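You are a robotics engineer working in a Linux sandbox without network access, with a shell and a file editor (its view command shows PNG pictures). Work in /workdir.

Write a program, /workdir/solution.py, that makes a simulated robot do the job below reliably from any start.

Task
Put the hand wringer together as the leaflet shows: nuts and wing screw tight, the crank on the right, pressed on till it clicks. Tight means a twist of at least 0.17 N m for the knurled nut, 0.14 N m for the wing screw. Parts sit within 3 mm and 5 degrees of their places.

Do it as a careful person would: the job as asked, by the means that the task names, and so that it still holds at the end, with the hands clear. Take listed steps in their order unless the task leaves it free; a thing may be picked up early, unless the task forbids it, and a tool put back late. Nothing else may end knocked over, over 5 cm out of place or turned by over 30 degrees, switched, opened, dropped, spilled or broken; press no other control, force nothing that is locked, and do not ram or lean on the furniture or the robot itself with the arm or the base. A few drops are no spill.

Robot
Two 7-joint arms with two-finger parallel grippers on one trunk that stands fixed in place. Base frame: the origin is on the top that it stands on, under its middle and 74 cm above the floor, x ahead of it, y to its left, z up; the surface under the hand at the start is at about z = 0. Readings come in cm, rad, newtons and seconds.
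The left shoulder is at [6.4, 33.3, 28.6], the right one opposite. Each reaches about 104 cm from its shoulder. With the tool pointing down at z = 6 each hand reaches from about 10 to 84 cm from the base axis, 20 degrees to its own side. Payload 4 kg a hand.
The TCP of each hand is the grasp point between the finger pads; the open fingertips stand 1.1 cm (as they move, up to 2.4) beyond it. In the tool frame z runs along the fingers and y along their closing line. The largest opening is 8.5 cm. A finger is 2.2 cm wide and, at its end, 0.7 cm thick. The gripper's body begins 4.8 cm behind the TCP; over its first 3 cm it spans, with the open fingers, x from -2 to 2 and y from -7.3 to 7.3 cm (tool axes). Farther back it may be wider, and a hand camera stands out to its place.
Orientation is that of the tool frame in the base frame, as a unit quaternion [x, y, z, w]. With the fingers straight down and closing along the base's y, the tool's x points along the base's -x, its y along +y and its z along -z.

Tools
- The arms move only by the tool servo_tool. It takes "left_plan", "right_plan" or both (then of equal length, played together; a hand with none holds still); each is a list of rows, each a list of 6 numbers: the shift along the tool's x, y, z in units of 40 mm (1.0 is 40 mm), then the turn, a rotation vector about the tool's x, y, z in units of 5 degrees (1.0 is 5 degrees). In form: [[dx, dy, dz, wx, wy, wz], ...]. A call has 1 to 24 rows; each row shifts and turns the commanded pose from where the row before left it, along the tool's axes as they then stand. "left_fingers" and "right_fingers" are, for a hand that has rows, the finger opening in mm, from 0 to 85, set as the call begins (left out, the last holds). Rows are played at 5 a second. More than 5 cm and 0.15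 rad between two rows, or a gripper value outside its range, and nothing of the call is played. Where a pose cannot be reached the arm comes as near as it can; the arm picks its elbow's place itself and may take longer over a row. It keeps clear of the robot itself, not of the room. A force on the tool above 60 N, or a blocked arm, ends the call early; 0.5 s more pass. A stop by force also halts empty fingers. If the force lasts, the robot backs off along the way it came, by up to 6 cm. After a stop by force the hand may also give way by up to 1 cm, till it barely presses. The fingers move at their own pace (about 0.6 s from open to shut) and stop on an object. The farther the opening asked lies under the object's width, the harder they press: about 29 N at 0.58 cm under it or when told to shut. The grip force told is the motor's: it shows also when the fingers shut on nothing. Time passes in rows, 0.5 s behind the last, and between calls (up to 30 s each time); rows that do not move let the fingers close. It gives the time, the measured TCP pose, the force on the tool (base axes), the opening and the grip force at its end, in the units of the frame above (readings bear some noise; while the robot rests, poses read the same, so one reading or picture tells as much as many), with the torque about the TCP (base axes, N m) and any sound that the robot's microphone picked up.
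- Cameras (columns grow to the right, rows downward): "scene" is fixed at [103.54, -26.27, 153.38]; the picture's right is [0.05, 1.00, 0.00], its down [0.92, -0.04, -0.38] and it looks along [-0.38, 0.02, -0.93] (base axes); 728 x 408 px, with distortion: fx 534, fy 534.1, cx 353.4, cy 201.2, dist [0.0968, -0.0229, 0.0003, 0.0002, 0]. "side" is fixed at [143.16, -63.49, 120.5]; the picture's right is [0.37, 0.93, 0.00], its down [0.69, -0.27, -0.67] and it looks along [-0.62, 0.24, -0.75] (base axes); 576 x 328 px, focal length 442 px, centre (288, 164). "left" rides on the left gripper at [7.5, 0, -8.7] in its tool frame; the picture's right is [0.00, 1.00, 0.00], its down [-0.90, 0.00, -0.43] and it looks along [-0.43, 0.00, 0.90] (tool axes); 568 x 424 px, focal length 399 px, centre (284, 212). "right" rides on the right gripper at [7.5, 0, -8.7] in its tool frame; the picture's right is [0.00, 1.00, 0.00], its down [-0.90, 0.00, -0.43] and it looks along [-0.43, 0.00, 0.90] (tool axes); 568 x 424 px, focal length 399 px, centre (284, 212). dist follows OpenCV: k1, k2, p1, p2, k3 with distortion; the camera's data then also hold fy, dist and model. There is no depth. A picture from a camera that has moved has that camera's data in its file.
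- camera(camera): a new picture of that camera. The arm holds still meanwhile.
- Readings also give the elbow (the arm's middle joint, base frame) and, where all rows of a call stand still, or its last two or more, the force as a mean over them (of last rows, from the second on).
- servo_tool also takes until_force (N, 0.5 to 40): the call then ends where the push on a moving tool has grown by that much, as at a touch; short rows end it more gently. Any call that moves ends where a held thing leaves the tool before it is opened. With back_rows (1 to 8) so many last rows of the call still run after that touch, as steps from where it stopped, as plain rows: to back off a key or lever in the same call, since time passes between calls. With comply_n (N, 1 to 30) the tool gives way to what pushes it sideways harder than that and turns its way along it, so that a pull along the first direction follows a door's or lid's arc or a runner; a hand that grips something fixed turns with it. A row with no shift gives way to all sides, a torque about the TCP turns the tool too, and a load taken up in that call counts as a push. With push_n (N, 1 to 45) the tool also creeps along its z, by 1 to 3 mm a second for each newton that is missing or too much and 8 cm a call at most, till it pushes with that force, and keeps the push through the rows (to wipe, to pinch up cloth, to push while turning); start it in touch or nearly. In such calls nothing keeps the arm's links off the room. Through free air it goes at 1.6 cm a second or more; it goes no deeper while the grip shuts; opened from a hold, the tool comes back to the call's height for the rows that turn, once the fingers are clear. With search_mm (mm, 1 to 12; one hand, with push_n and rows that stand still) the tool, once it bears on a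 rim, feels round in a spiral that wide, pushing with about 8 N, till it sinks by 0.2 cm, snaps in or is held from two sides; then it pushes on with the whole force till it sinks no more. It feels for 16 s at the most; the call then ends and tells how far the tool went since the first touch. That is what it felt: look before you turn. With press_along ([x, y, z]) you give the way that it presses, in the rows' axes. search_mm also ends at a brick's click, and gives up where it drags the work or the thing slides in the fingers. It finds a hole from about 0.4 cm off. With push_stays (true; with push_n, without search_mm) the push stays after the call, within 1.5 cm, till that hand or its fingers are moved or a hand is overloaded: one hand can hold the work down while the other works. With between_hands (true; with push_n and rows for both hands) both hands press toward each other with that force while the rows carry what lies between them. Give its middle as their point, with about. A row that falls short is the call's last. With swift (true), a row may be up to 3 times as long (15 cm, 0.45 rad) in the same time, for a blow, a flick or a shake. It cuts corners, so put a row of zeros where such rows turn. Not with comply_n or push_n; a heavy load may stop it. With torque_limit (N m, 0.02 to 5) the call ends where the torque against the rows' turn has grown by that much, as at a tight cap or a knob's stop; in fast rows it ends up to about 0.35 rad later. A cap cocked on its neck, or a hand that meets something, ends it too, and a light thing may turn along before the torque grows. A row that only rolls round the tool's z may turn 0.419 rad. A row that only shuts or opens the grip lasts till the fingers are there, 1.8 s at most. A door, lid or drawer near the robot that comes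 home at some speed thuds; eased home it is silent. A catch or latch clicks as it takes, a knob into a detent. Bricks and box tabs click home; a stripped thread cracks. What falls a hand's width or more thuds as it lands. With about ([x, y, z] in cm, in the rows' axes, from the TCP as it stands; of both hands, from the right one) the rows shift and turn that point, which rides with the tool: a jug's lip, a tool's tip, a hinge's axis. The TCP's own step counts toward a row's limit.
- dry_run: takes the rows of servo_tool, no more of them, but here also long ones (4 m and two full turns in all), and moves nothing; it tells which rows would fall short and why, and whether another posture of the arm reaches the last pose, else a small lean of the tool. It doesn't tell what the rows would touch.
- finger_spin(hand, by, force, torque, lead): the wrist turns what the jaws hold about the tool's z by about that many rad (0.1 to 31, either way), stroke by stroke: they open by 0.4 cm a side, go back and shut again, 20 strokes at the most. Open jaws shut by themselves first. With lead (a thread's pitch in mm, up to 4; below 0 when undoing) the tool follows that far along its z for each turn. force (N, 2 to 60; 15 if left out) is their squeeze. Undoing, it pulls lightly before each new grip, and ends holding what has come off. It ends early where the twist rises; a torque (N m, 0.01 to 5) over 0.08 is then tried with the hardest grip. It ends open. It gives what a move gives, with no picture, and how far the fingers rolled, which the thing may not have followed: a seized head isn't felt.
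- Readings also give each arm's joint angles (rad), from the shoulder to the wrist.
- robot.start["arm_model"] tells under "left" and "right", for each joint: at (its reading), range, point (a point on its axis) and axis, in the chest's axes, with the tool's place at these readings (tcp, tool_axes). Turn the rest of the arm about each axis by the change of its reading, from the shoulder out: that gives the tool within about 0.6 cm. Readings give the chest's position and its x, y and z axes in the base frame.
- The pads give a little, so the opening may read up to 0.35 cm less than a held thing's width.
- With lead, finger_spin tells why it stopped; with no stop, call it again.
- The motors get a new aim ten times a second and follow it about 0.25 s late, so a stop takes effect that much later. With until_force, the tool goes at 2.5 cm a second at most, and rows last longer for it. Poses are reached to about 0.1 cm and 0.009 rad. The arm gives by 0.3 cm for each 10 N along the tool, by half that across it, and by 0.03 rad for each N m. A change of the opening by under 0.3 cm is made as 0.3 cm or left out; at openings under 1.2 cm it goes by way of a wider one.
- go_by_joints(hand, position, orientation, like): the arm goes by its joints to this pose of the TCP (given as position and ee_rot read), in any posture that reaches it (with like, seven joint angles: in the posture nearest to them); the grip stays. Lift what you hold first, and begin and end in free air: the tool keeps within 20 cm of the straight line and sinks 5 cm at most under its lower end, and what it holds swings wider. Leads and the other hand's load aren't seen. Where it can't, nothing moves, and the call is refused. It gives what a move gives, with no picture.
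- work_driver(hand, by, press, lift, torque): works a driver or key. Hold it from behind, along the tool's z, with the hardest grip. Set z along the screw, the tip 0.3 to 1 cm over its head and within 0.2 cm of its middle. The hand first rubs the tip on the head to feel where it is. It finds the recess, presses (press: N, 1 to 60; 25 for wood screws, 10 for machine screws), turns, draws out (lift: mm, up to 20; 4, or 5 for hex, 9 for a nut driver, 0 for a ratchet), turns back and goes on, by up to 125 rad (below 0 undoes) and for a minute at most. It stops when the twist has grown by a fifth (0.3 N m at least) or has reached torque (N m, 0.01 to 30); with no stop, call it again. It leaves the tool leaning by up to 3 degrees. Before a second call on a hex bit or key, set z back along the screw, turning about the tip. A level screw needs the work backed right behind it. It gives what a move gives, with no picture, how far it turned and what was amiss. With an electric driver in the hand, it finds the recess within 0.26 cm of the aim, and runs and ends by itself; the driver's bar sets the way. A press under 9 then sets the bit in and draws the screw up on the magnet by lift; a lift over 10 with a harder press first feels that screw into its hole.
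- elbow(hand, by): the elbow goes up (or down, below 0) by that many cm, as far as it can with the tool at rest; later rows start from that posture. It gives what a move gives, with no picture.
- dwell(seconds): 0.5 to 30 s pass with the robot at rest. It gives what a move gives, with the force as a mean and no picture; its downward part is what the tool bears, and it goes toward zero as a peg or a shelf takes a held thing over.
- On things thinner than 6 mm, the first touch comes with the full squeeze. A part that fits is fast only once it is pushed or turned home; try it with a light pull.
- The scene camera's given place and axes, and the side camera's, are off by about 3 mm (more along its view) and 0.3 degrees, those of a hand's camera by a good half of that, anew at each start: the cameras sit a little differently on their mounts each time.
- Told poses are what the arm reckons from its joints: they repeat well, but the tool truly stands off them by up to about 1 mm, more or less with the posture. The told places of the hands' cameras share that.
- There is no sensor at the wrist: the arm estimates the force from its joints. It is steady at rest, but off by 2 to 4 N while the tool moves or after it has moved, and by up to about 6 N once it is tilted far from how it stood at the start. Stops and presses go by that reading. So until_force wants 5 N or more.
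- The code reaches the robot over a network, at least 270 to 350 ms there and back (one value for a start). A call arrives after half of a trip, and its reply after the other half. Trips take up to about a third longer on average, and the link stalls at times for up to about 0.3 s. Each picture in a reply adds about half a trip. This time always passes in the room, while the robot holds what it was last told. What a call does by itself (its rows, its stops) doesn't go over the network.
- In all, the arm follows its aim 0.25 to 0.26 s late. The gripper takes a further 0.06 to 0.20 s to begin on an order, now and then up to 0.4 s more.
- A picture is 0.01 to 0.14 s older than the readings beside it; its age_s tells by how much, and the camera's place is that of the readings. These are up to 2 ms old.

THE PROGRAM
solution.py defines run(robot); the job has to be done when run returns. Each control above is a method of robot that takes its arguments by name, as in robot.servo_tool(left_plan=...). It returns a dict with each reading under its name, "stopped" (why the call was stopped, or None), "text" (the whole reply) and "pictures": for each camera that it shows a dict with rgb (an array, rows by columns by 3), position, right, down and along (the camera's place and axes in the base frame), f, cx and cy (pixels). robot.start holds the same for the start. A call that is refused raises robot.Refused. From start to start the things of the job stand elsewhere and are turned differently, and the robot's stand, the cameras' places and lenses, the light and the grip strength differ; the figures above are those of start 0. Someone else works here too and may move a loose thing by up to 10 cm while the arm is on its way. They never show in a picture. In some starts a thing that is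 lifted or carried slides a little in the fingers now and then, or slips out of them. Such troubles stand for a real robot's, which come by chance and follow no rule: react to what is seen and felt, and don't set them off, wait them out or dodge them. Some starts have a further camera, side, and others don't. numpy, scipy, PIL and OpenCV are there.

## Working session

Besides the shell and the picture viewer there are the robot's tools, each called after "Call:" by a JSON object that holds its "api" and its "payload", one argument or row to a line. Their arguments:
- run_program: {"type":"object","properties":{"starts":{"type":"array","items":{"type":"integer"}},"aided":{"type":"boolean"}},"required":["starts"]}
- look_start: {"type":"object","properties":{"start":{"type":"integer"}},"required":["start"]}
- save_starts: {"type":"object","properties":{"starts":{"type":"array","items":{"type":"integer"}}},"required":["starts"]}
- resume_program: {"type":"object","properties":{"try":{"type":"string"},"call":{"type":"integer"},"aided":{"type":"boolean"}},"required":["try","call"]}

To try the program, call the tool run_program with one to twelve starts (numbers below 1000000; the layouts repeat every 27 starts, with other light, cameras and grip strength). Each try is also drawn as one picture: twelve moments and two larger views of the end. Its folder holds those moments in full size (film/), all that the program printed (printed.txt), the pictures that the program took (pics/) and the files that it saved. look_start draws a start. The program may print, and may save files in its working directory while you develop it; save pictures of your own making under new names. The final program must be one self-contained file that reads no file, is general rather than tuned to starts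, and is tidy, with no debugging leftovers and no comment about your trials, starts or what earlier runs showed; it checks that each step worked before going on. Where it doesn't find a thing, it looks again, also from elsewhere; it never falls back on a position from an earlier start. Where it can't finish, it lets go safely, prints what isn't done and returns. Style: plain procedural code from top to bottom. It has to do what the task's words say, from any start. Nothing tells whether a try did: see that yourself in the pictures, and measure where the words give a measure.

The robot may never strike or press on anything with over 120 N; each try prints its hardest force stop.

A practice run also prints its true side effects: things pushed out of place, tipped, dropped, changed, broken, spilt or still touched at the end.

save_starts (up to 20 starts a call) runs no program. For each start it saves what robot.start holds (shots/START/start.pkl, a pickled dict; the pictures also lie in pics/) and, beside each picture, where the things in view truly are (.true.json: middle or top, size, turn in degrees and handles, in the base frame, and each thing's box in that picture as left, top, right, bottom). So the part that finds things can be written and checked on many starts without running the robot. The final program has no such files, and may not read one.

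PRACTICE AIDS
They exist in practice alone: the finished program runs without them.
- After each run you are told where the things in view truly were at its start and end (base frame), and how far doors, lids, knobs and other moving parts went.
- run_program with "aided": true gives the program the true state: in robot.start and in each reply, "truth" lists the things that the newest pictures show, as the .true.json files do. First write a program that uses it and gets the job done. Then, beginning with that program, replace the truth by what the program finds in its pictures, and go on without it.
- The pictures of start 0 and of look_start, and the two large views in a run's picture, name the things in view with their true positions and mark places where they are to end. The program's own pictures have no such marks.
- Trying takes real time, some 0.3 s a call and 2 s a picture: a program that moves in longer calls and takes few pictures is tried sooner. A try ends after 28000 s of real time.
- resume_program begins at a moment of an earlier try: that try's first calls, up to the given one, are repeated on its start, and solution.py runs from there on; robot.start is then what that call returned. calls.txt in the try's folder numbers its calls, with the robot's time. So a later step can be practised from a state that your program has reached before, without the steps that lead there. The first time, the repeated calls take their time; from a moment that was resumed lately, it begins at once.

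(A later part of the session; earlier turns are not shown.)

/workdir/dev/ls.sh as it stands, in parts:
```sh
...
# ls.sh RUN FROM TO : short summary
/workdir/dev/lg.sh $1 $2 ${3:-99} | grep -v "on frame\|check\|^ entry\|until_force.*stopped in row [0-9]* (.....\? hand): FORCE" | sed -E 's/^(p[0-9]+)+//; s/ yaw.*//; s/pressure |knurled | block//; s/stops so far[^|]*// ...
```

Call:
{"api": "run_program", "payload": {
  "starts": [38,1045,1055,47,48,49,50,51,52,53,54,55],
  "aided": true
}}

```text
start 38: the program ran to its end; ended at 3606 s after 1613 calls; force stops 0; side effects: none; picture: runs/034_start38/film.png
truly, at the start (base frame, cm): drip pan middle [30.7, 10.2, 0.8], turned 135.0 degrees; bearing block middle [12.3, -27.3, 2.8], turned 137.0 degrees; bearing block middle [17.8, -28.9, 2.8], turned 120.0 degrees; long roller middle [67.3, -40.2, 2.2], turned -135.0 degrees; short roller middle [42.6, -15.4, 2.2], turned -135.0 degrees; pressure block middle [22.0, -17.5, 1.5], turned 152.0 degrees; pressure block middle [14.7, -20.9, 1.5], turned 154.0 degrees; coil spring middle [13.2, -9.0, 1.1], turned 109.0 degrees; coil spring middle [9.3, -13.4, 1.1], turned 98.0 degrees; pressure bar middle [54.2, -11.7, 0.8], turned 141.0 degrees; thrust pad middle [29.9, -10.7, 0.5], turned 120.0 degrees; top bar middle [78.2, -37.2, 1.0], turned 131.0 degrees; feed board middle [66.9, -50.6, 0.6], turned 131.0 degrees; feed board middle [54.3, -54.8, 0.6], turned 156.0 degrees; knurled nut middle [5.6, -20.7, 0.8], turned 106.0 degrees; knurled nut middle [18.5, 3.8, 0.8], turned 110.0 degrees
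truly, at the end (base frame, cm): drip pan middle [39.6, -31.1, 6.3], turned 136.0 degrees; bearing block middle [48.8, -40.2, 10.7], turned 135.0 degrees; bearing block middle [30.4, -21.9, 10.7], turned -45.0 degrees; long roller middle [38.9, -30.4, 9.7], turned -135.0 degrees; short roller middle [39.7, -31.1, 13.3], turned -135.0 degrees; pressure block middle [48.7, -40.3, 15.3], turned 135.0 degrees; pressure block middle [30.4, -21.9, 15.2], turned -45.0 degrees; coil spring middle [48.7, -40.3, 16.6], turned 46.0 degrees; coil spring middle [30.4, -22.1, 16.6], turned 52.0 degrees; pressure bar middle [39.6, -31.1, 18.5], turned 135.0 degrees; thrust pad middle [39.5, -31.1, 19.2], turned 103.0 degrees; top bar middle [39.6, -31.0, 21.5], turned 135.0 degrees; feed board middle [35.3, -35.5, 10.8], turned 135.0 degrees; feed board middle [44.0, -26.7, 10.8], turned 135.0 degrees; knurled nut middle [50.4, -38.7, 22.5], turned 25.0 degrees; knurled nut middle [28.8, -23.5, 22.5], turned 59.0 degrees

start 1045: the program ran to its end; ended at 2407 s after 941 calls; force stops 0; side effects: none; picture: runs/034_start1045/film.png
truly, at the start (base frame, cm): drip pan middle [31.0, 6.9, 0.8], turned 129.0 degrees; bearing block middle [16.0, -25.3, 2.8], turned 108.0 degrees; bearing block middle [13.3, -18.9, 2.8], turned 142.0 degrees; long roller middle [67.3, -40.2, 2.2], turned -135.0 degrees; short roller middle [42.6, -15.4, 2.2], turned -135.0 degrees; pressure block middle [21.6, -19.9, 1.5], turned 119.0 degrees; pressure block middle [24.6, -14.6, 1.5], turned 122.0 degrees; coil spring middle [5.1, -14.3, 1.1], turned 129.0 degrees; coil spring middle [17.2, -8.6, 1.1], turned 161.0 degrees; pressure bar middle [54.1, -12.4, 0.8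], turned 140.0 degrees; thrust pad middle [29.8, -11.0, 0.5], turned 121.0 degrees; top bar middle [76.5, -35.5, 1.0], turned 140.0 degrees; feed board middle [62.5, -46.0, 0.6], turned 131.0 degrees; feed board middle [55.9, -61.2, 0.6], turned 136.0 degrees; knurled nut middle [8.5, -23.9, 0.8], turned 129.0 degrees; knurled nut middle [14.2, 7.4, 0.8], turned 150.0 degrees
truly, at the end (base frame, cm): drip pan middle [39.6, -31.0, 6.3], turned 135.0 degrees; bearing block middle [30.4, -21.9, 10.7], turned -45.0 degrees; bearing block middle [48.8, -40.3, 10.7], turned 135.0 degrees; long roller middle [38.9, -30.4, 9.7], turned -135.0 degrees; short roller middle [39.5, -31.1, 13.3], turned -135.0 degrees; pressure block middle [48.8, -40.3, 15.2], turned 135.0 degrees; pressure block middle [30.4, -21.9, 15.2], turned -45.0 degrees; coil spring middle [30.4, -21.9, 16.6], turned 92.0 degrees; coil spring middle [48.8, -40.2, 16.6], turned 146.0 degrees; pressure bar middle [39.6, -31.1, 18.5], turned 135.0 degrees; thrust pad middle [39.6, -31.0, 19.2], turned 95.0 degrees; top bar middle [39.7, -31.1, 21.5], turned 135.0 degrees; feed board middle [44.0, -26.7, 10.8], turned 135.0 degrees; feed board middle [35.3, -35.5, 10.8], turned 135.0 degrees; knurled nut middle [28.8, -23.5, 22.5], turned 143.0 degrees; knurled nut middle [50.4, -38.7, 22.5], turned 83.0 degrees

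start 1055: the program ran to its end; ended at 2335 s after 840 calls; force stops 0; side effects: none; picture: runs/034_start1055/film.png
truly, at the start (base frame, cm): drip pan middle [30.6, 6.8, 0.8], turned 136.0 degrees; bearing block middle [19.5, -36.6, 2.8], turned 109.0 degrees; bearing block middle [16.1, -19.8, 2.8], turned 135.0 degrees; long roller middle [67.3, -40.2, 2.2], turned -135.0 degrees; short roller middle [42.6, -15.4, 2.2], turned -135.0 degrees; pressure block middle [27.0, -16.7, 1.5], turned 132.0 degrees; pressure block middle [19.8, -15.4, 1.5], turned 144.0 degrees; coil spring middle [11.3, -8.4, 1.1], turned 103.0 degrees; coil spring middle [15.5, -5.0, 1.1], turned 172.0 degrees; pressure bar middle [55.1, -11.1, 0.8], turned 135.0 degrees; thrust pad middle [27.9, -9.5, 0.5], turned 114.0 degrees; top bar middle [78.8, -38.7, 1.0], turned 134.0 degrees; feed board middle [68.9, -52.4, 0.6], turned 136.0 degrees; feed board middle [54.2, -54.3, 0.6], turned 147.0 degrees; knurled nut middle [7.5, -13.6, 0.8], turned 159.0 degrees; knurled nut middle [18.2, 5.7, 0.8], turned 157.0 degrees
truly, at the end (base frame, cm): drip pan middle [39.6, -31.1, 6.3], turned 135.0 degrees; bearing block middle [48.7, -40.3, 10.7], turned 135.0 degrees; bearing block middle [30.4, -21.9, 10.7], turned 135.0 degrees; long roller middle [39.0, -30.5, 9.7], turned -135.0 degrees; short roller middle [39.6, -31.2, 13.3], turned -135.0 degrees; pressure block middle [30.4, -21.9, 15.2], turned -45.0 degrees; pressure block middle [48.8, -40.2, 15.2], turned 135.0 degrees; pressure bar middle [39.6, -31.1, 18.5], turned 135.0 degrees; thrust pad middle [39.7, -31.1, 19.2], turned 94.0 degrees; top bar middle [39.6, -31.1, 21.5], turned 135.0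 degrees; feed board middle [35.2, -35.5, 10.8], turned 135.0 degrees; feed board middle [44.0, -26.7, 10.8], turned 135.0 degrees; knurled nut middle [50.4, -38.7, 22.5], turned 49.0 degrees; knurled nut middle [28.8, -23.5, 22.5], turned 113.0 degrees; wing screw middle [39.6, -31.1, 22.4], turned 165.0 degrees; crank handle middle [26.5, -17.8, 6.3], turned -135.0 degrees

start 47: the program ran to its end; ended at 2270 s after 855 calls; force stops 0; side effects: none; picture: runs/034_start47/film.png
truly, at the start (base frame, cm): drip pan middle [29.4, 9.5, 0.8], turned 126.0 degrees; bearing block middle [23.7, -33.6, 2.8], turned 164.0 degrees; bearing block middle [17.3, -24.6, 2.8], turned 144.0 degrees; long roller middle [67.3, -40.2, 2.2], turned -135.0 degrees; short roller middle [42.6, -15.4, 2.2], turned -135.0 degrees; pressure block middle [25.3, -18.4, 1.5], turned 114.0 degrees; pressure block middle [16.3, -12.5, 1.5], turned 103.0 degrees; coil spring middle [13.1, -5.3, 1.1], turned 101.0 degrees; coil spring middle [4.6, -14.2, 1.1], turned 149.0 degrees; pressure bar middle [55.7, -14.9, 0.8], turned 136.0 degrees; top bar middle [78.6, -37.0, 1.0], turned 136.0 degrees; feed board middle [66.3, -50.6, 0.6], turned 143.0 degrees; feed board middle [59.7, -57.5, 0.6], turned 131.0 degrees; knurled nut middle [6.8, -23.1, 0.8], turned 106.0 degrees; knurled nut middle [15.9, 3.8, 0.8], turned 127.0 degrees; wing screw middle [5.7, -7.1, 2.9], turned 135.0 degrees
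truly, at the end (base frame, cm): drip pan middle [39.6, -31.0, 6.3], turned 135.0 degrees; bearing block middle [30.4, -21.9, 10.7], turned 135.0 degrees; bearing block middle [48.8, -40.3, 10.7], turned 135.0 degrees; long roller middle [39.0, -30.4, 9.7], turned -135.0 degrees; short roller middle [39.6, -31.0, 13.3], turned -135.0 degrees; pressure block middle [30.4, -21.9, 15.2], turned 135.0 degrees; pressure block middle [48.8, -40.3, 15.2], turned 135.0 degrees; pressure bar middle [39.6, -31.1, 18.5], turned 135.0 degrees; thrust pad middle [39.6, -31.1, 19.2], turned 131.0 degrees; top bar middle [39.6, -31.1, 21.5], turned 135.0 degrees; feed board middle [43.9, -26.7, 10.8], turned 135.0 degrees; feed board middle [35.2, -35.5, 10.8], turned 135.0 degrees; knurled nut middle [50.4, -38.7, 22.5], turned 61.0 degrees; knurled nut middle [28.8, -23.5, 22.5], turned 54.0 degrees; wing screw middle [39.6, -31.1, 22.4], turned 161.0 degrees; crank handle middle [26.4, -17.9, 6.3], turned -135.0 degrees

start 48: the program ran to its end; ended at 2090 s after 795 calls; force stops 0; side effects: none; picture: runs/034_start48/film.png
truly, at the start (base frame, cm): drip pan middle [32.7, 6.4, 0.8], turned 135.0 degrees; bearing block middle [17.4, -30.8, 2.8], turned 112.0 degrees; bearing block middle [20.7, -20.3, 2.8], turned 165.0 degrees; long roller middle [67.3, -40.2, 2.2], turned -135.0 degrees; short roller middle [42.6, -15.4, 2.2], turned -135.0 degrees; pressure block middle [25.6, -15.1, 1.5], turned 122.0 degrees; pressure block middle [18.6, -13.5, 1.5], turned 155.0 degrees; coil spring middle [15.8, -7.8, 1.1], turned 150.0 degrees; coil spring middle [9.0, -5.4, 1.1], turned 134.0 degrees; pressure bar middle [52.3, -13.3, 0.8],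 turned 137.0 degrees; thrust pad middle [27.0, -7.9, 0.5], turned 136.0 degrees; top bar middle [76.0, -36.0, 1.0], turned 131.0 degrees; feed board middle [62.6, -46.6, 0.6], turned 139.0 degrees; feed board middle [55.8, -53.0, 0.6], turned 133.0 degrees; knurled nut middle [7.0, -17.1, 0.8], turned 112.0 degrees; knurled nut middle [11.6, -9.3, 0.8], turned 141.0 degrees
truly, at the end (base frame, cm): drip pan middle [39.6, -31.0, 6.3], turned 135.0 degrees; bearing block middle [30.4, -21.9, 10.7], turned -45.0 degrees; bearing block middle [48.8, -40.2, 10.7], turned 135.0 degrees; long roller middle [39.0, -30.5, 9.7], turned -135.0 degrees; short roller middle [39.7, -31.1, 13.3], turned -135.0 degrees; pressure block middle [30.4, -21.9, 15.2], turned 135.0 degrees; pressure block middle [48.7, -40.3, 15.2], turned 135.0 degrees; coil spring middle [48.7, -40.4, 16.6], turned 120.0 degrees; coil spring middle [30.2, -22.1, 16.6], turned -169.0 degrees; pressure bar middle [39.5, -31.1, 18.5], turned 135.0 degrees; thrust pad middle [39.5, -31.1, 19.2], turned 107.0 degrees; top bar middle [39.6, -31.0, 21.5], turned 135.0 degrees; feed board middle [44.0, -26.7, 10.8], turned 135.0 degrees; feed board middle [35.2, -35.5, 10.8], turned 135.0 degrees; knurled nut middle [50.4, -38.7, 22.5], turned 33.0 degrees; knurled nut middle [28.8, -23.5, 22.5], turned 115.0 degrees

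start 49: the program ran to its end; ended at 2352 s after 897 calls; force stops 0; side effects: none; picture: runs/034_start49/film.png
truly, at the start (base frame, cm): drip pan middle [27.6, 10.8, 0.8], turned 130.0 degrees; bearing block middle [19.2, -32.3, 2.8], turned 124.0 degrees; bearing block middle [13.6, -18.5, 2.8], turned 160.0 degrees; long roller middle [67.3, -40.2, 2.2], turned -135.0 degrees; short roller middle [42.6, -15.4, 2.2], turned -135.0 degrees; pressure block middle [22.5, -22.7, 1.5], turned 141.0 degrees; pressure block middle [19.1, -14.3, 1.5], turned 153.0 degrees; coil spring middle [15.4, -23.6, 1.1], turned 137.0 degrees; coil spring middle [13.3, -4.3, 1.1], turned 143.0 degrees; pressure bar middle [57.1, -15.0, 0.8], turned 134.0 degrees; thrust pad middle [29.5, -12.2, 0.5], turned 127.0 degrees; top bar middle [78.9, -38.6, 1.0], turned 132.0 degrees; feed board middle [64.2, -47.7, 0.6], turned 145.0 degrees; feed board middle [58.1, -59.8, 0.6], turned 107.0 degrees; knurled nut middle [12.9, -10.5, 0.8], turned 155.0 degrees; knurled nut middle [12.7, 5.5, 0.8], turned 122.0 degrees
truly, at the end (base frame, cm): drip pan middle [39.5, -31.2, 6.3], turned 135.0 degrees; bearing block middle [30.4, -21.9, 10.7], turned 135.0 degrees; bearing block middle [48.8, -40.2, 10.7], turned 135.0 degrees; long roller middle [38.8, -30.3, 9.7], turned -135.0 degrees; short roller middle [39.5, -30.9, 13.3], turned -135.0 degrees; pressure block middle [30.4, -21.9, 15.2], turned -45.0 degrees; pressure block middle [48.8, -40.3, 15.2], turned 135.0 degrees; coil spring middle [48.7, -40.2, 16.6], turned -63.0 degrees; coil spring middle [30.3, -21.8, 16.6], turned 78.0 degrees; pressure bar middle [39.5, -31.1, 18.5], turned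 135.0 degrees; thrust pad middle [39.5, -31.1, 19.2], turned 85.0 degrees; top bar middle [39.6, -31.1, 21.5], turned 135.0 degrees; feed board middle [43.9, -26.7, 10.8], turned 135.0 degrees; feed board middle [35.2, -35.5, 10.8], turned 135.0 degrees; knurled nut middle [50.4, -38.7, 22.5], turned 92.0 degrees; knurled nut middle [28.8, -23.5, 22.5], turned 57.0 degrees

start 50: the program ran to its end; ended at 2243 s after 830 calls; force stops 0; side effects: none; picture: runs/034_start50/film.png
truly, at the start (base frame, cm): drip pan middle [29.5, 9.7, 0.8], turned 141.0 degrees; bearing block middle [21.9, -28.1, 2.8], turned 140.0 degrees; bearing block middle [16.8, -17.4, 2.8], turned 143.0 degrees; long roller middle [67.3, -40.2, 2.2], turned -135.0 degrees; short roller middle [42.6, -15.4, 2.2], turned -135.0 degrees; pressure block middle [24.8, -15.7, 1.5], turned 123.0 degrees; pressure block middle [21.4, -11.5, 1.5], turned 155.0 degrees; coil spring middle [14.2, -22.5, 1.1], turned 142.0 degrees; coil spring middle [16.0, -4.2, 1.1], turned 114.0 degrees; pressure bar middle [52.1, -14.3, 0.8], turned 125.0 degrees; thrust pad middle [31.4, -13.7, 0.5], turned 131.0 degrees; top bar middle [77.6, -37.8, 1.0], turned 127.0 degrees; feed board middle [63.9, -49.8, 0.6], turned 132.0 degrees; feed board middle [60.4, -57.6, 0.6], turned 135.0 degrees; knurled nut middle [12.6, -28.1, 0.8], turned 164.0 degrees; knurled nut middle [15.0, 6.1, 0.8], turned 120.0 degrees
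truly, at the end (base frame, cm): drip pan middle [39.6, -31.0, 6.3], turned 135.0 degrees; bearing block middle [30.4, -21.9, 10.7], turned 135.0 degrees; bearing block middle [48.8, -40.3, 10.7], turned 135.0 degrees; long roller middle [39.0, -30.4, 9.7], turned -135.0 degrees; short roller middle [39.6, -31.2, 13.3], turned -135.0 degrees; pressure block middle [30.4, -21.9, 15.3], turned -45.0 degrees; pressure block middle [48.7, -40.3, 15.3], turned 135.0 degrees; coil spring middle [30.5, -21.8, 16.6], turned 72.0 degrees; pressure bar middle [39.6, -31.1, 18.5], turned 135.0 degrees; thrust pad middle [39.6, -31.0, 19.2], turned 13.0 degrees; top bar middle [39.6, -31.1, 21.5], turned 135.0 degrees; feed board middle [43.9, -26.7, 10.8], turned 135.0 degrees; feed board middle [35.2, -35.5, 10.8], turned 135.0 degrees; knurled nut middle [50.4, -38.7, 22.5], turned -143.0 degrees; knurled nut middle [28.8, -23.5, 22.5], turned 59.0 degrees; wing screw middle [39.6, -31.1, 22.4], turned 165.0 degrees

start 51: the program ran to its end; ended at 2214 s after 820 calls; force stops 0; side effects: none; picture: runs/034_start51/film.png
truly, at the start (base frame, cm): drip pan middle [29.9, 9.5, 0.8], turned 145.0 degrees; bearing block middle [14.9, -31.6, 2.8], turned 97.0 degrees; bearing block middle [20.7, -23.6, 2.8], turned 162.0 degrees; long roller middle [67.3, -40.2, 2.2], turned -135.0 degrees; short roller middle [42.6, -15.4, 2.2], turned -135.0 degrees; pressure block middle [22.8, -17.0, 1.5], turned 152.0 degrees; pressure block middle [11.2, -19.5, 1.5], turned 120.0 degrees; coil spring middle [15.8, -2.9, 1.1], turned 114.0 degrees; coil spring middle [7.5, -0.9, 1.1], turned 126.0 degrees; pressure bar middle [51.8, -14.4, 0.8], turned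 133.0 degrees; thrust pad middle [27.5, -11.9, 0.5], turned 127.0 degrees; top bar middle [79.1, -40.3, 1.0], turned 130.0 degrees; feed board middle [67.3, -50.3, 0.6], turned 141.0 degrees; feed board middle [54.8, -61.7, 0.6], turned 138.0 degrees; knurled nut middle [5.1, -21.4, 0.8], turned 134.0 degrees; knurled nut middle [14.6, 7.7, 0.8], turned 151.0 degrees
truly, at the end (base frame, cm): drip pan middle [39.5, -31.1, 6.3], turned 135.0 degrees; bearing block middle [30.4, -21.9, 10.7], turned 135.0 degrees; bearing block middle [48.8, -40.2, 10.7], turned -45.0 degrees; long roller middle [38.9, -30.4, 9.7], turned -135.0 degrees; short roller middle [39.6, -31.0, 13.3], turned -135.0 degrees; pressure block middle [48.7, -40.3, 15.3], turned 135.0 degrees; pressure block middle [30.3, -21.9, 15.2], turned 135.0 degrees; coil spring middle [48.6, -40.4, 16.6], turned 99.0 degrees; pressure bar middle [39.5, -31.1, 18.5], turned 135.0 degrees; thrust pad middle [39.5, -31.1, 19.2], turned 112.0 degrees; top bar middle [39.6, -31.1, 21.5], turned 135.0 degrees; feed board middle [44.0, -26.7, 10.8], turned 135.0 degrees; feed board middle [35.2, -35.4, 10.8], turned 135.0 degrees; knurled nut middle [50.4, -38.7, 22.5], turned 36.0 degrees; knurled nut middle [28.8, -23.5, 22.5], turned 96.0 degrees; wing screw middle [39.6, -31.1, 22.4], turned 165.0 degrees

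start 52: the program ran to its end; ended at 2650 s after 1047 calls; force stops 0; side effects: none; picture: runs/034_start52/film.png
truly, at the start (base frame, cm): drip pan middle [28.3, 9.4, 0.8], turned 136.0 degrees; bearing block middle [24.7, -31.5, 2.8], turned 167.0 degrees; bearing block middle [14.2, -19.4, 2.8], turned 132.0 degrees; long roller middle [67.3, -40.2, 2.2], turned -135.0 degrees; short roller middle [42.6, -15.4, 2.2], turned -135.0 degrees; pressure block middle [23.9, -14.9, 1.5], turned 151.0 degrees; pressure block middle [16.8, -25.3, 1.5], turned 137.0 degrees; coil spring middle [15.2, -12.5, 1.1], turned 133.0 degrees; coil spring middle [20.0, 6.6, 1.1], turned 129.0 degrees; pressure bar middle [53.9, -13.8, 0.8], turned 139.0 degrees; thrust pad middle [30.6, -13.7, 0.5], turned 148.0 degrees; top bar middle [77.2, -37.3, 1.0], turned 132.0 degrees; feed board middle [63.1, -46.4, 0.6], turned 130.0 degrees; feed board middle [54.4, -60.8, 0.6], turned 134.0 degrees; knurled nut middle [3.0, -22.7, 0.8], turned 97.0 degrees; knurled nut middle [13.0, 4.3, 0.8], turned 120.0 degrees
truly, at the end (base frame, cm): drip pan middle [39.5, -31.2, 6.3], turned 135.0 degrees; bearing block middle [30.4, -21.9, 10.7], turned 135.0 degrees; bearing block middle [48.8, -40.3, 10.7], turned 135.0 degrees; long roller middle [38.9, -30.4, 9.7], turned -135.0 degrees; short roller middle [39.6, -31.2, 13.3], turned -135.0 degrees; pressure block middle [30.4, -21.9, 15.2], turned 135.0 degrees; pressure block middle [48.8, -40.3, 15.2], turned 135.0 degrees; coil spring middle [48.8, -40.3, 16.6], turned 145.0 degrees; coil spring middle [30.4, -21.9, 16.6], turned 49.0 degrees; pressure bar middle [39.6, -31.1, 18.5], turned 135.0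 degrees; thrust pad middle [39.7, -31.1, 19.2], turned 59.0 degrees; top bar middle [39.6, -31.1, 21.5], turned 135.0 degrees; feed board middle [44.0, -26.8, 10.8], turned 135.0 degrees; feed board middle [35.2, -35.5, 10.8], turned 135.0 degrees; knurled nut middle [28.8, -23.5, 22.5], turned -148.0 degrees; knurled nut middle [50.4, -38.7, 22.5], turned 45.0 degrees

start 53: the program ran to its end; ended at 3158 s after 1306 calls; force stops 0; side effects: none; picture: runs/034_start53/film.png
truly, at the start (base frame, cm): drip pan middle [28.0, 9.9, 0.8], turned 132.0 degrees; bearing block middle [20.1, -34.8, 2.8], turned 107.0 degrees; bearing block middle [15.5, -31.1, 2.8], turned 134.0 degrees; long roller middle [67.3, -40.2, 2.2], turned -135.0 degrees; short roller middle [42.6, -15.4, 2.2], turned -135.0 degrees; pressure block middle [15.9, -22.6, 1.5], turned 129.0 degrees; pressure block middle [20.0, -10.2, 1.5], turned 135.0 degrees; coil spring middle [12.6, -6.5, 1.1], turned 155.0 degrees; coil spring middle [8.1, 0.0, 1.1], turned 155.0 degrees; pressure bar middle [57.1, -16.8, 0.8], turned 139.0 degrees; thrust pad middle [24.0, -21.9, 0.5], turned 123.0 degrees; top bar middle [79.7, -38.0, 1.0], turned 133.0 degrees; feed board middle [61.5, -46.4, 0.6], turned 145.0 degrees; feed board middle [61.2, -60.5, 0.6], turned 139.0 degrees; knurled nut middle [2.3, -20.2, 0.8], turned 134.0 degrees; knurled nut middle [18.4, 8.6, 0.8], turned 156.0 degrees
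truly, at the end (base frame, cm): drip pan middle [39.7, -31.2, 6.3], turned 135.0 degrees; bearing block middle [48.8, -40.4, 10.7], turned -45.0 degrees; bearing block middle [30.4, -21.9, 10.7], turned 135.0 degrees; long roller middle [38.8, -30.4, 9.7], turned -135.0 degrees; short roller middle [39.6, -31.2, 13.3], turned -135.0 degrees; pressure block middle [48.8, -40.3, 15.2], turned 135.0 degrees; pressure block middle [30.4, -21.9, 15.2], turned 135.0 degrees; pressure bar middle [39.6, -31.1, 18.5], turned 135.0 degrees; thrust pad middle [39.6, -31.1, 19.2], turned 176.0 degrees; top bar middle [39.6, -31.1, 21.5], turned 135.0 degrees; feed board middle [15.4, 2.9, 2.6], turned -136.0 degrees; feed board middle [43.3, -27.3, 11.4], turned 128.0 degrees; knurled nut middle [50.4, -38.7, 22.5], turned 51.0 degrees; knurled nut middle [28.8, -23.5, 22.5], turned 111.0 degrees; wing screw middle [39.6, -31.1, 22.4], turned 166.0 degrees; crank handle middle [24.9, -1.5, 1.0], turned -153.0 degrees
16 Stuck(Mishap('something has been moved near the feed board'))

start 54: the program ran to its end; ended at 2069 s after 763 calls; force stops 0; side effects: none; picture: runs/034_start54/film.png
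truly, at the start (base frame, cm): drip pan middle [29.6, 10.6, 0.8], turned 131.0 degrees; bearing block middle [22.1, -22.1, 2.8], turned 104.0 degrees; bearing block middle [17.7, -26.6, 2.8], turned 131.0 degrees; long roller middle [67.3, -40.2, 2.2], turned -135.0 degrees; short roller middle [42.6, -15.4, 2.2], turned -135.0 degrees; pressure block middle [25.1, -14.1, 1.5], turned 134.0 degrees; pressure block middle [11.4, -14.4, 1.5], turned 150.0 degrees; coil spring middle [18.4, -18.8, 1.1], turned 100.0 degrees; coil spring middle [6.5, -17.4, 1.1], turned 159.0 degrees; pressure bar middle [56.9, -15.7, 0.8], turned 131.0 degrees; thrust pad middle [31.7, -14.6, 0.5], turned 167.0 degrees; top bar middle [79.4, -40.2, 1.0], turned 140.0 degrees; feed board middle [67.7, -50.0, 0.6], turned 138.0 degrees; feed board middle [61.5, -60.3, 0.6], turned 144.0 degrees; knurled nut middle [14.1, -23.1, 0.8], turned 156.0 degrees; knurled nut middle [19.1, 5.8, 0.8], turned 148.0 degrees
truly, at the end (base frame, cm): drip pan middle [39.6, -31.1, 6.3], turned 135.0 degrees; bearing block middle [48.8, -40.2, 10.7], turned 135.0 degrees; bearing block middle [30.4, -21.9, 10.7], turned 135.0 degrees; long roller middle [39.0, -30.4, 9.7], turned -135.0 degrees; short roller middle [39.6, -31.1, 13.3], turned -135.0 degrees; pressure block middle [48.8, -40.3, 15.2], turned 135.0 degrees; pressure block middle [30.4, -21.9, 15.2], turned 135.0 degrees; pressure bar middle [39.6, -31.1, 18.5], turned 135.0 degrees; thrust pad middle [39.6, -31.1, 19.2], turned 44.0 degrees; top bar middle [39.7, -31.1, 21.5], turned 135.0 degrees; feed board middle [44.0, -26.7, 10.8], turned 135.0 degrees; feed board middle [35.3, -35.5, 10.8], turned 135.0 degrees; knurled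 nut middle [50.4, -38.7, 22.5], turned 98.0 degrees; knurled nut middle [28.8, -23.5, 22.5], turned 104.0 degrees; wing screw middle [39.7, -31.1, 22.4], turned 166.0 degrees; crank handle middle [26.4, -17.9, 6.3], turned -135.0 degrees

start 55: the program ran to its end; ended at 2468 s after 980 calls; force stops 0; side effects: none; picture: runs/034_start55/film.png
truly, at the start (base frame, cm): drip pan middle [31.7, 6.0, 0.8], turned 134.0 degrees; bearing block middle [21.5, -35.5, 2.8], turned 162.0 degrees; bearing block middle [15.3, -23.5, 2.8], turned 133.0 degrees; long roller middle [67.3, -40.2, 2.2], turned -135.0 degrees; short roller middle [42.6, -15.4, 2.2], turned -135.0 degrees; pressure block middle [22.1, -18.4, 1.5], turned 108.0 degrees; pressure block middle [13.3, -11.6, 1.5], turned 121.0 degrees; coil spring middle [18.3, 1.7, 1.1], turned 131.0 degrees; coil spring middle [7.0, -18.2, 1.1], turned 154.0 degrees; pressure bar middle [51.7, -12.5, 0.8], turned 135.0 degrees; thrust pad middle [29.1, -10.5, 0.5], turned 120.0 degrees; top bar middle [76.4, -36.2, 1.0], turned 138.0 degrees; feed board middle [63.9, -51.3, 0.6], turned 134.0 degrees; feed board middle [54.5, -53.3, 0.6], turned 135.0 degrees; knurled nut middle [4.2, -20.9, 0.8], turned 138.0 degrees; knurled nut middle [20.1, 6.3, 0.8], turned 164.0 degrees
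truly, at the end (base frame, cm): drip pan middle [39.6, -31.2, 6.3], turned 135.0 degrees; bearing block middle [30.4, -21.9, 10.7], turned 135.0 degrees; bearing block middle [48.8, -40.2, 10.7], turned 135.0 degrees; long roller middle [38.9, -30.4, 9.7], turned -135.0 degrees; short roller middle [39.6, -31.0, 13.3], turned -135.0 degrees; pressure block middle [30.4, -21.9, 15.2], turned 135.0 degrees; pressure block middle [48.7, -40.3, 15.2], turned 135.0 degrees; pressure bar middle [39.5, -31.1, 18.5], turned 135.0 degrees; thrust pad middle [39.5, -31.1, 19.2], turned 106.0 degrees; top bar middle [39.6, -31.1, 21.5], turned 135.0 degrees; feed board middle [35.3, -35.5, 10.8], turned 135.0 degrees; feed board middle [44.0, -26.7, 10.8], turned 135.0 degrees; knurled nut middle [50.4, -38.7, 22.5], turned 46.0 degrees; knurled nut middle [28.8, -23.5, 22.5], turned 115.0 degrees; wing screw middle [39.6, -31.1, 22.4], turned 164.0 degrees; crank handle middle [26.4, -17.8, 6.3], turned -135.0 degrees
```

```bash
cd /workdir; for d in runs/034_start*; do echo "## $(basename $d) $(grep -h '===== 17' $d/log.txt | grep -o 'cpu.*')"; sed 's/^\(p[0-9]\+\)\+//' $d/log.txt | awk '/=====/{s=$2} /MISHAP|CRASH|^none|^rescue/{print s": "$0}' | cut -c1-70 | uniq -c | sed -E 's/ +/ /g; s/MISHAP //' | head -24 | tr '\n' '|'; echo; done
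```

```text
## 034_start1045 cpu 169 wall 2849
 1 9: something has been moved near the pressure bar| 1 12: the knurled nut has slipped out of the fingers| 1 14: the fingers have lost what they were turning| 1 17: the crank has slipped out of the fingers|
## 034_start1055 cpu 190 wall 2874
 1 7: the fingers did not close on the spring| 1 11: the top bar has slipped out of the fingers| 1 14: the fingers have lost what they were turning|
## 034_start38 cpu 529 wall 4179
 1 9: none pressure bar| 1 9: rescue pressure bar left 3.35 -0.35| 1 9: none pressure bar| 1 9: rescue pressure bar left 3.35 -0.35| 1 9: none pressure bar| 1 9: rescue pressure bar left 3.35 -0.35| 1 9: none pressure bar| 1 9: rescue pressure bar left 3.35 -0.35| 1 9: none pressure bar| 1 9: rescue pressure bar left 3.35 -0.35| 1 9: the pressure bar cannot be taken up| 1 9: none pressure bar| 1 9: rescue pressure bar left 3.35 -0.35| 1 9: none pressure bar| 1 9: rescue pressure bar left 3.35 -0.35| 1 9: none pressure bar| 1 9: rescue pressure bar left 3.35 -0.35| 1 9: none pressure bar| 1 9: rescue pressure bar left 3.35 -0.35| 1 9: none pressure bar| 1 9: rescue pressure bar left 3.35 -0.35| 1 9: the pressure bar cannot be taken up| 1 9: none pressure bar| 1 9: rescue pressure bar left 3.35 0.35|
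## 034_start47 cpu 212 wall 2867
 1 2: the bearing block does not sit in its place| 1 9: the pressure bar has slipped out of the fingers| 1 11: the fingers met something over the top bar| 1 11: something has been moved near the top bar| 1 14: the fingers have lost what they were turning|
## 034_start48 cpu 155 wall 2661
 1 14: the fingers have lost what they were turning|
## 034_start49 cpu 203 wall 2890
 1 7: the spring has slipped out of the fingers| 1 9: something has been moved near the pressure bar| 1 9: none pressure bar| 1 9: the fingers did not close on the pressure bar| 1 13: the knurled nut has slipped out of the fingers| 1 14: the fingers have lost what they were turning|
## 034_start50 cpu 191 wall 2789
 1 1: the fingers did not close on the bearing block| 1 2: the bearing block does not sit in its place| 1 14: the fingers have lost what they were turning|
## 034_start51 cpu 195 wall 2782
 1 2: the bearing block does not sit in its place| 1 7: the fingers did not close on the spring| 1 14: the fingers have lost what they were turning|
## 034_start52 cpu 260 wall 3181
 1 1: the fingers did not close on the bearing block| 1 2: the bearing block does not sit in its place| 1 7: the spring has slipped out of the fingers| 1 8: none spring| 1 8: rescue spring right 1.7 -1.2| 1 12: the knurled nut has slipped out of the fingers| 1 13: none knurled nut| 1 13: rescue knurled nut left 2.46 -1.2| 1 14: the fingers have lost what they were turning| 1 16: the feed board has slipped out of the fingers|
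## 034_start53 
 1 2: the bearing block does not sit in its place| 1 2: none bearing block| 1 2: rescue bearing block right 2.9 0.61| 1 4: none short roller| 1 4: rescue short roller left 3.6 -2.1| 1 8: something has been moved near the spring| 1 9: the pressure bar has slipped out of the fingers| 1 10: the thrust pad has slipped out of the fingers| 1 14: the fingers have lost what they were turning| 1 15: the feed board has slipped out of the fingers| 5 16: none feed board| 1 16: the feed board cannot be taken up| 3 16: none feed board| 1 16: rescue feed board right 1.1 -0.98| 1 16: none feed board| 1 16: the feed board has slipped out of the fingers| 1 16: none feed board| 1 16: something has been moved near the feed board| 1 16: none feed board| 1 16: something has been moved near the feed board| 1 16: none feed board| 1 16: something has been moved near the feed board| 1 16: none feed board| 1 16: something has been moved near the feed board|
## 034_start54 cpu 164 wall 2672
 1 14: the fingers have lost what they were turning|
## 034_start55 cpu 253 wall 3007
 1 2: the bearing block does not sit in its place| 1 14: the fingers have lost what they were turning| 1 16: the feed board has slipped out of the fingers| 1 16: none feed board| 1 16: rescue feed board right 5.2 1.87| 1 16: the feed board does not sit in its place| 1 16: none feed board|
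```

```bash
cd /workdir; wc -l src/*.py; cat dev/build.sh
```

```text
   203 src/a_geometry.py
   190 src/b_parts.py
   314 src/c_seeing.py
   335 src/d_moving.py
   259 src/e_knowing.py
   120 src/f_planning.py
   215 src/g_handling.py
   284 src/h_fitting.py
    66 src/z_run.py
  1986 total
#!/bin/bash
cd /workdir
cat src/[a-z]_*.py > dev/w.py
if [ "$1" = final ]; then cp dev/w.py solution.py; else cat dev/w.py dev/hook.py ${1:+dev/$1.py} > solution.py; fi
```

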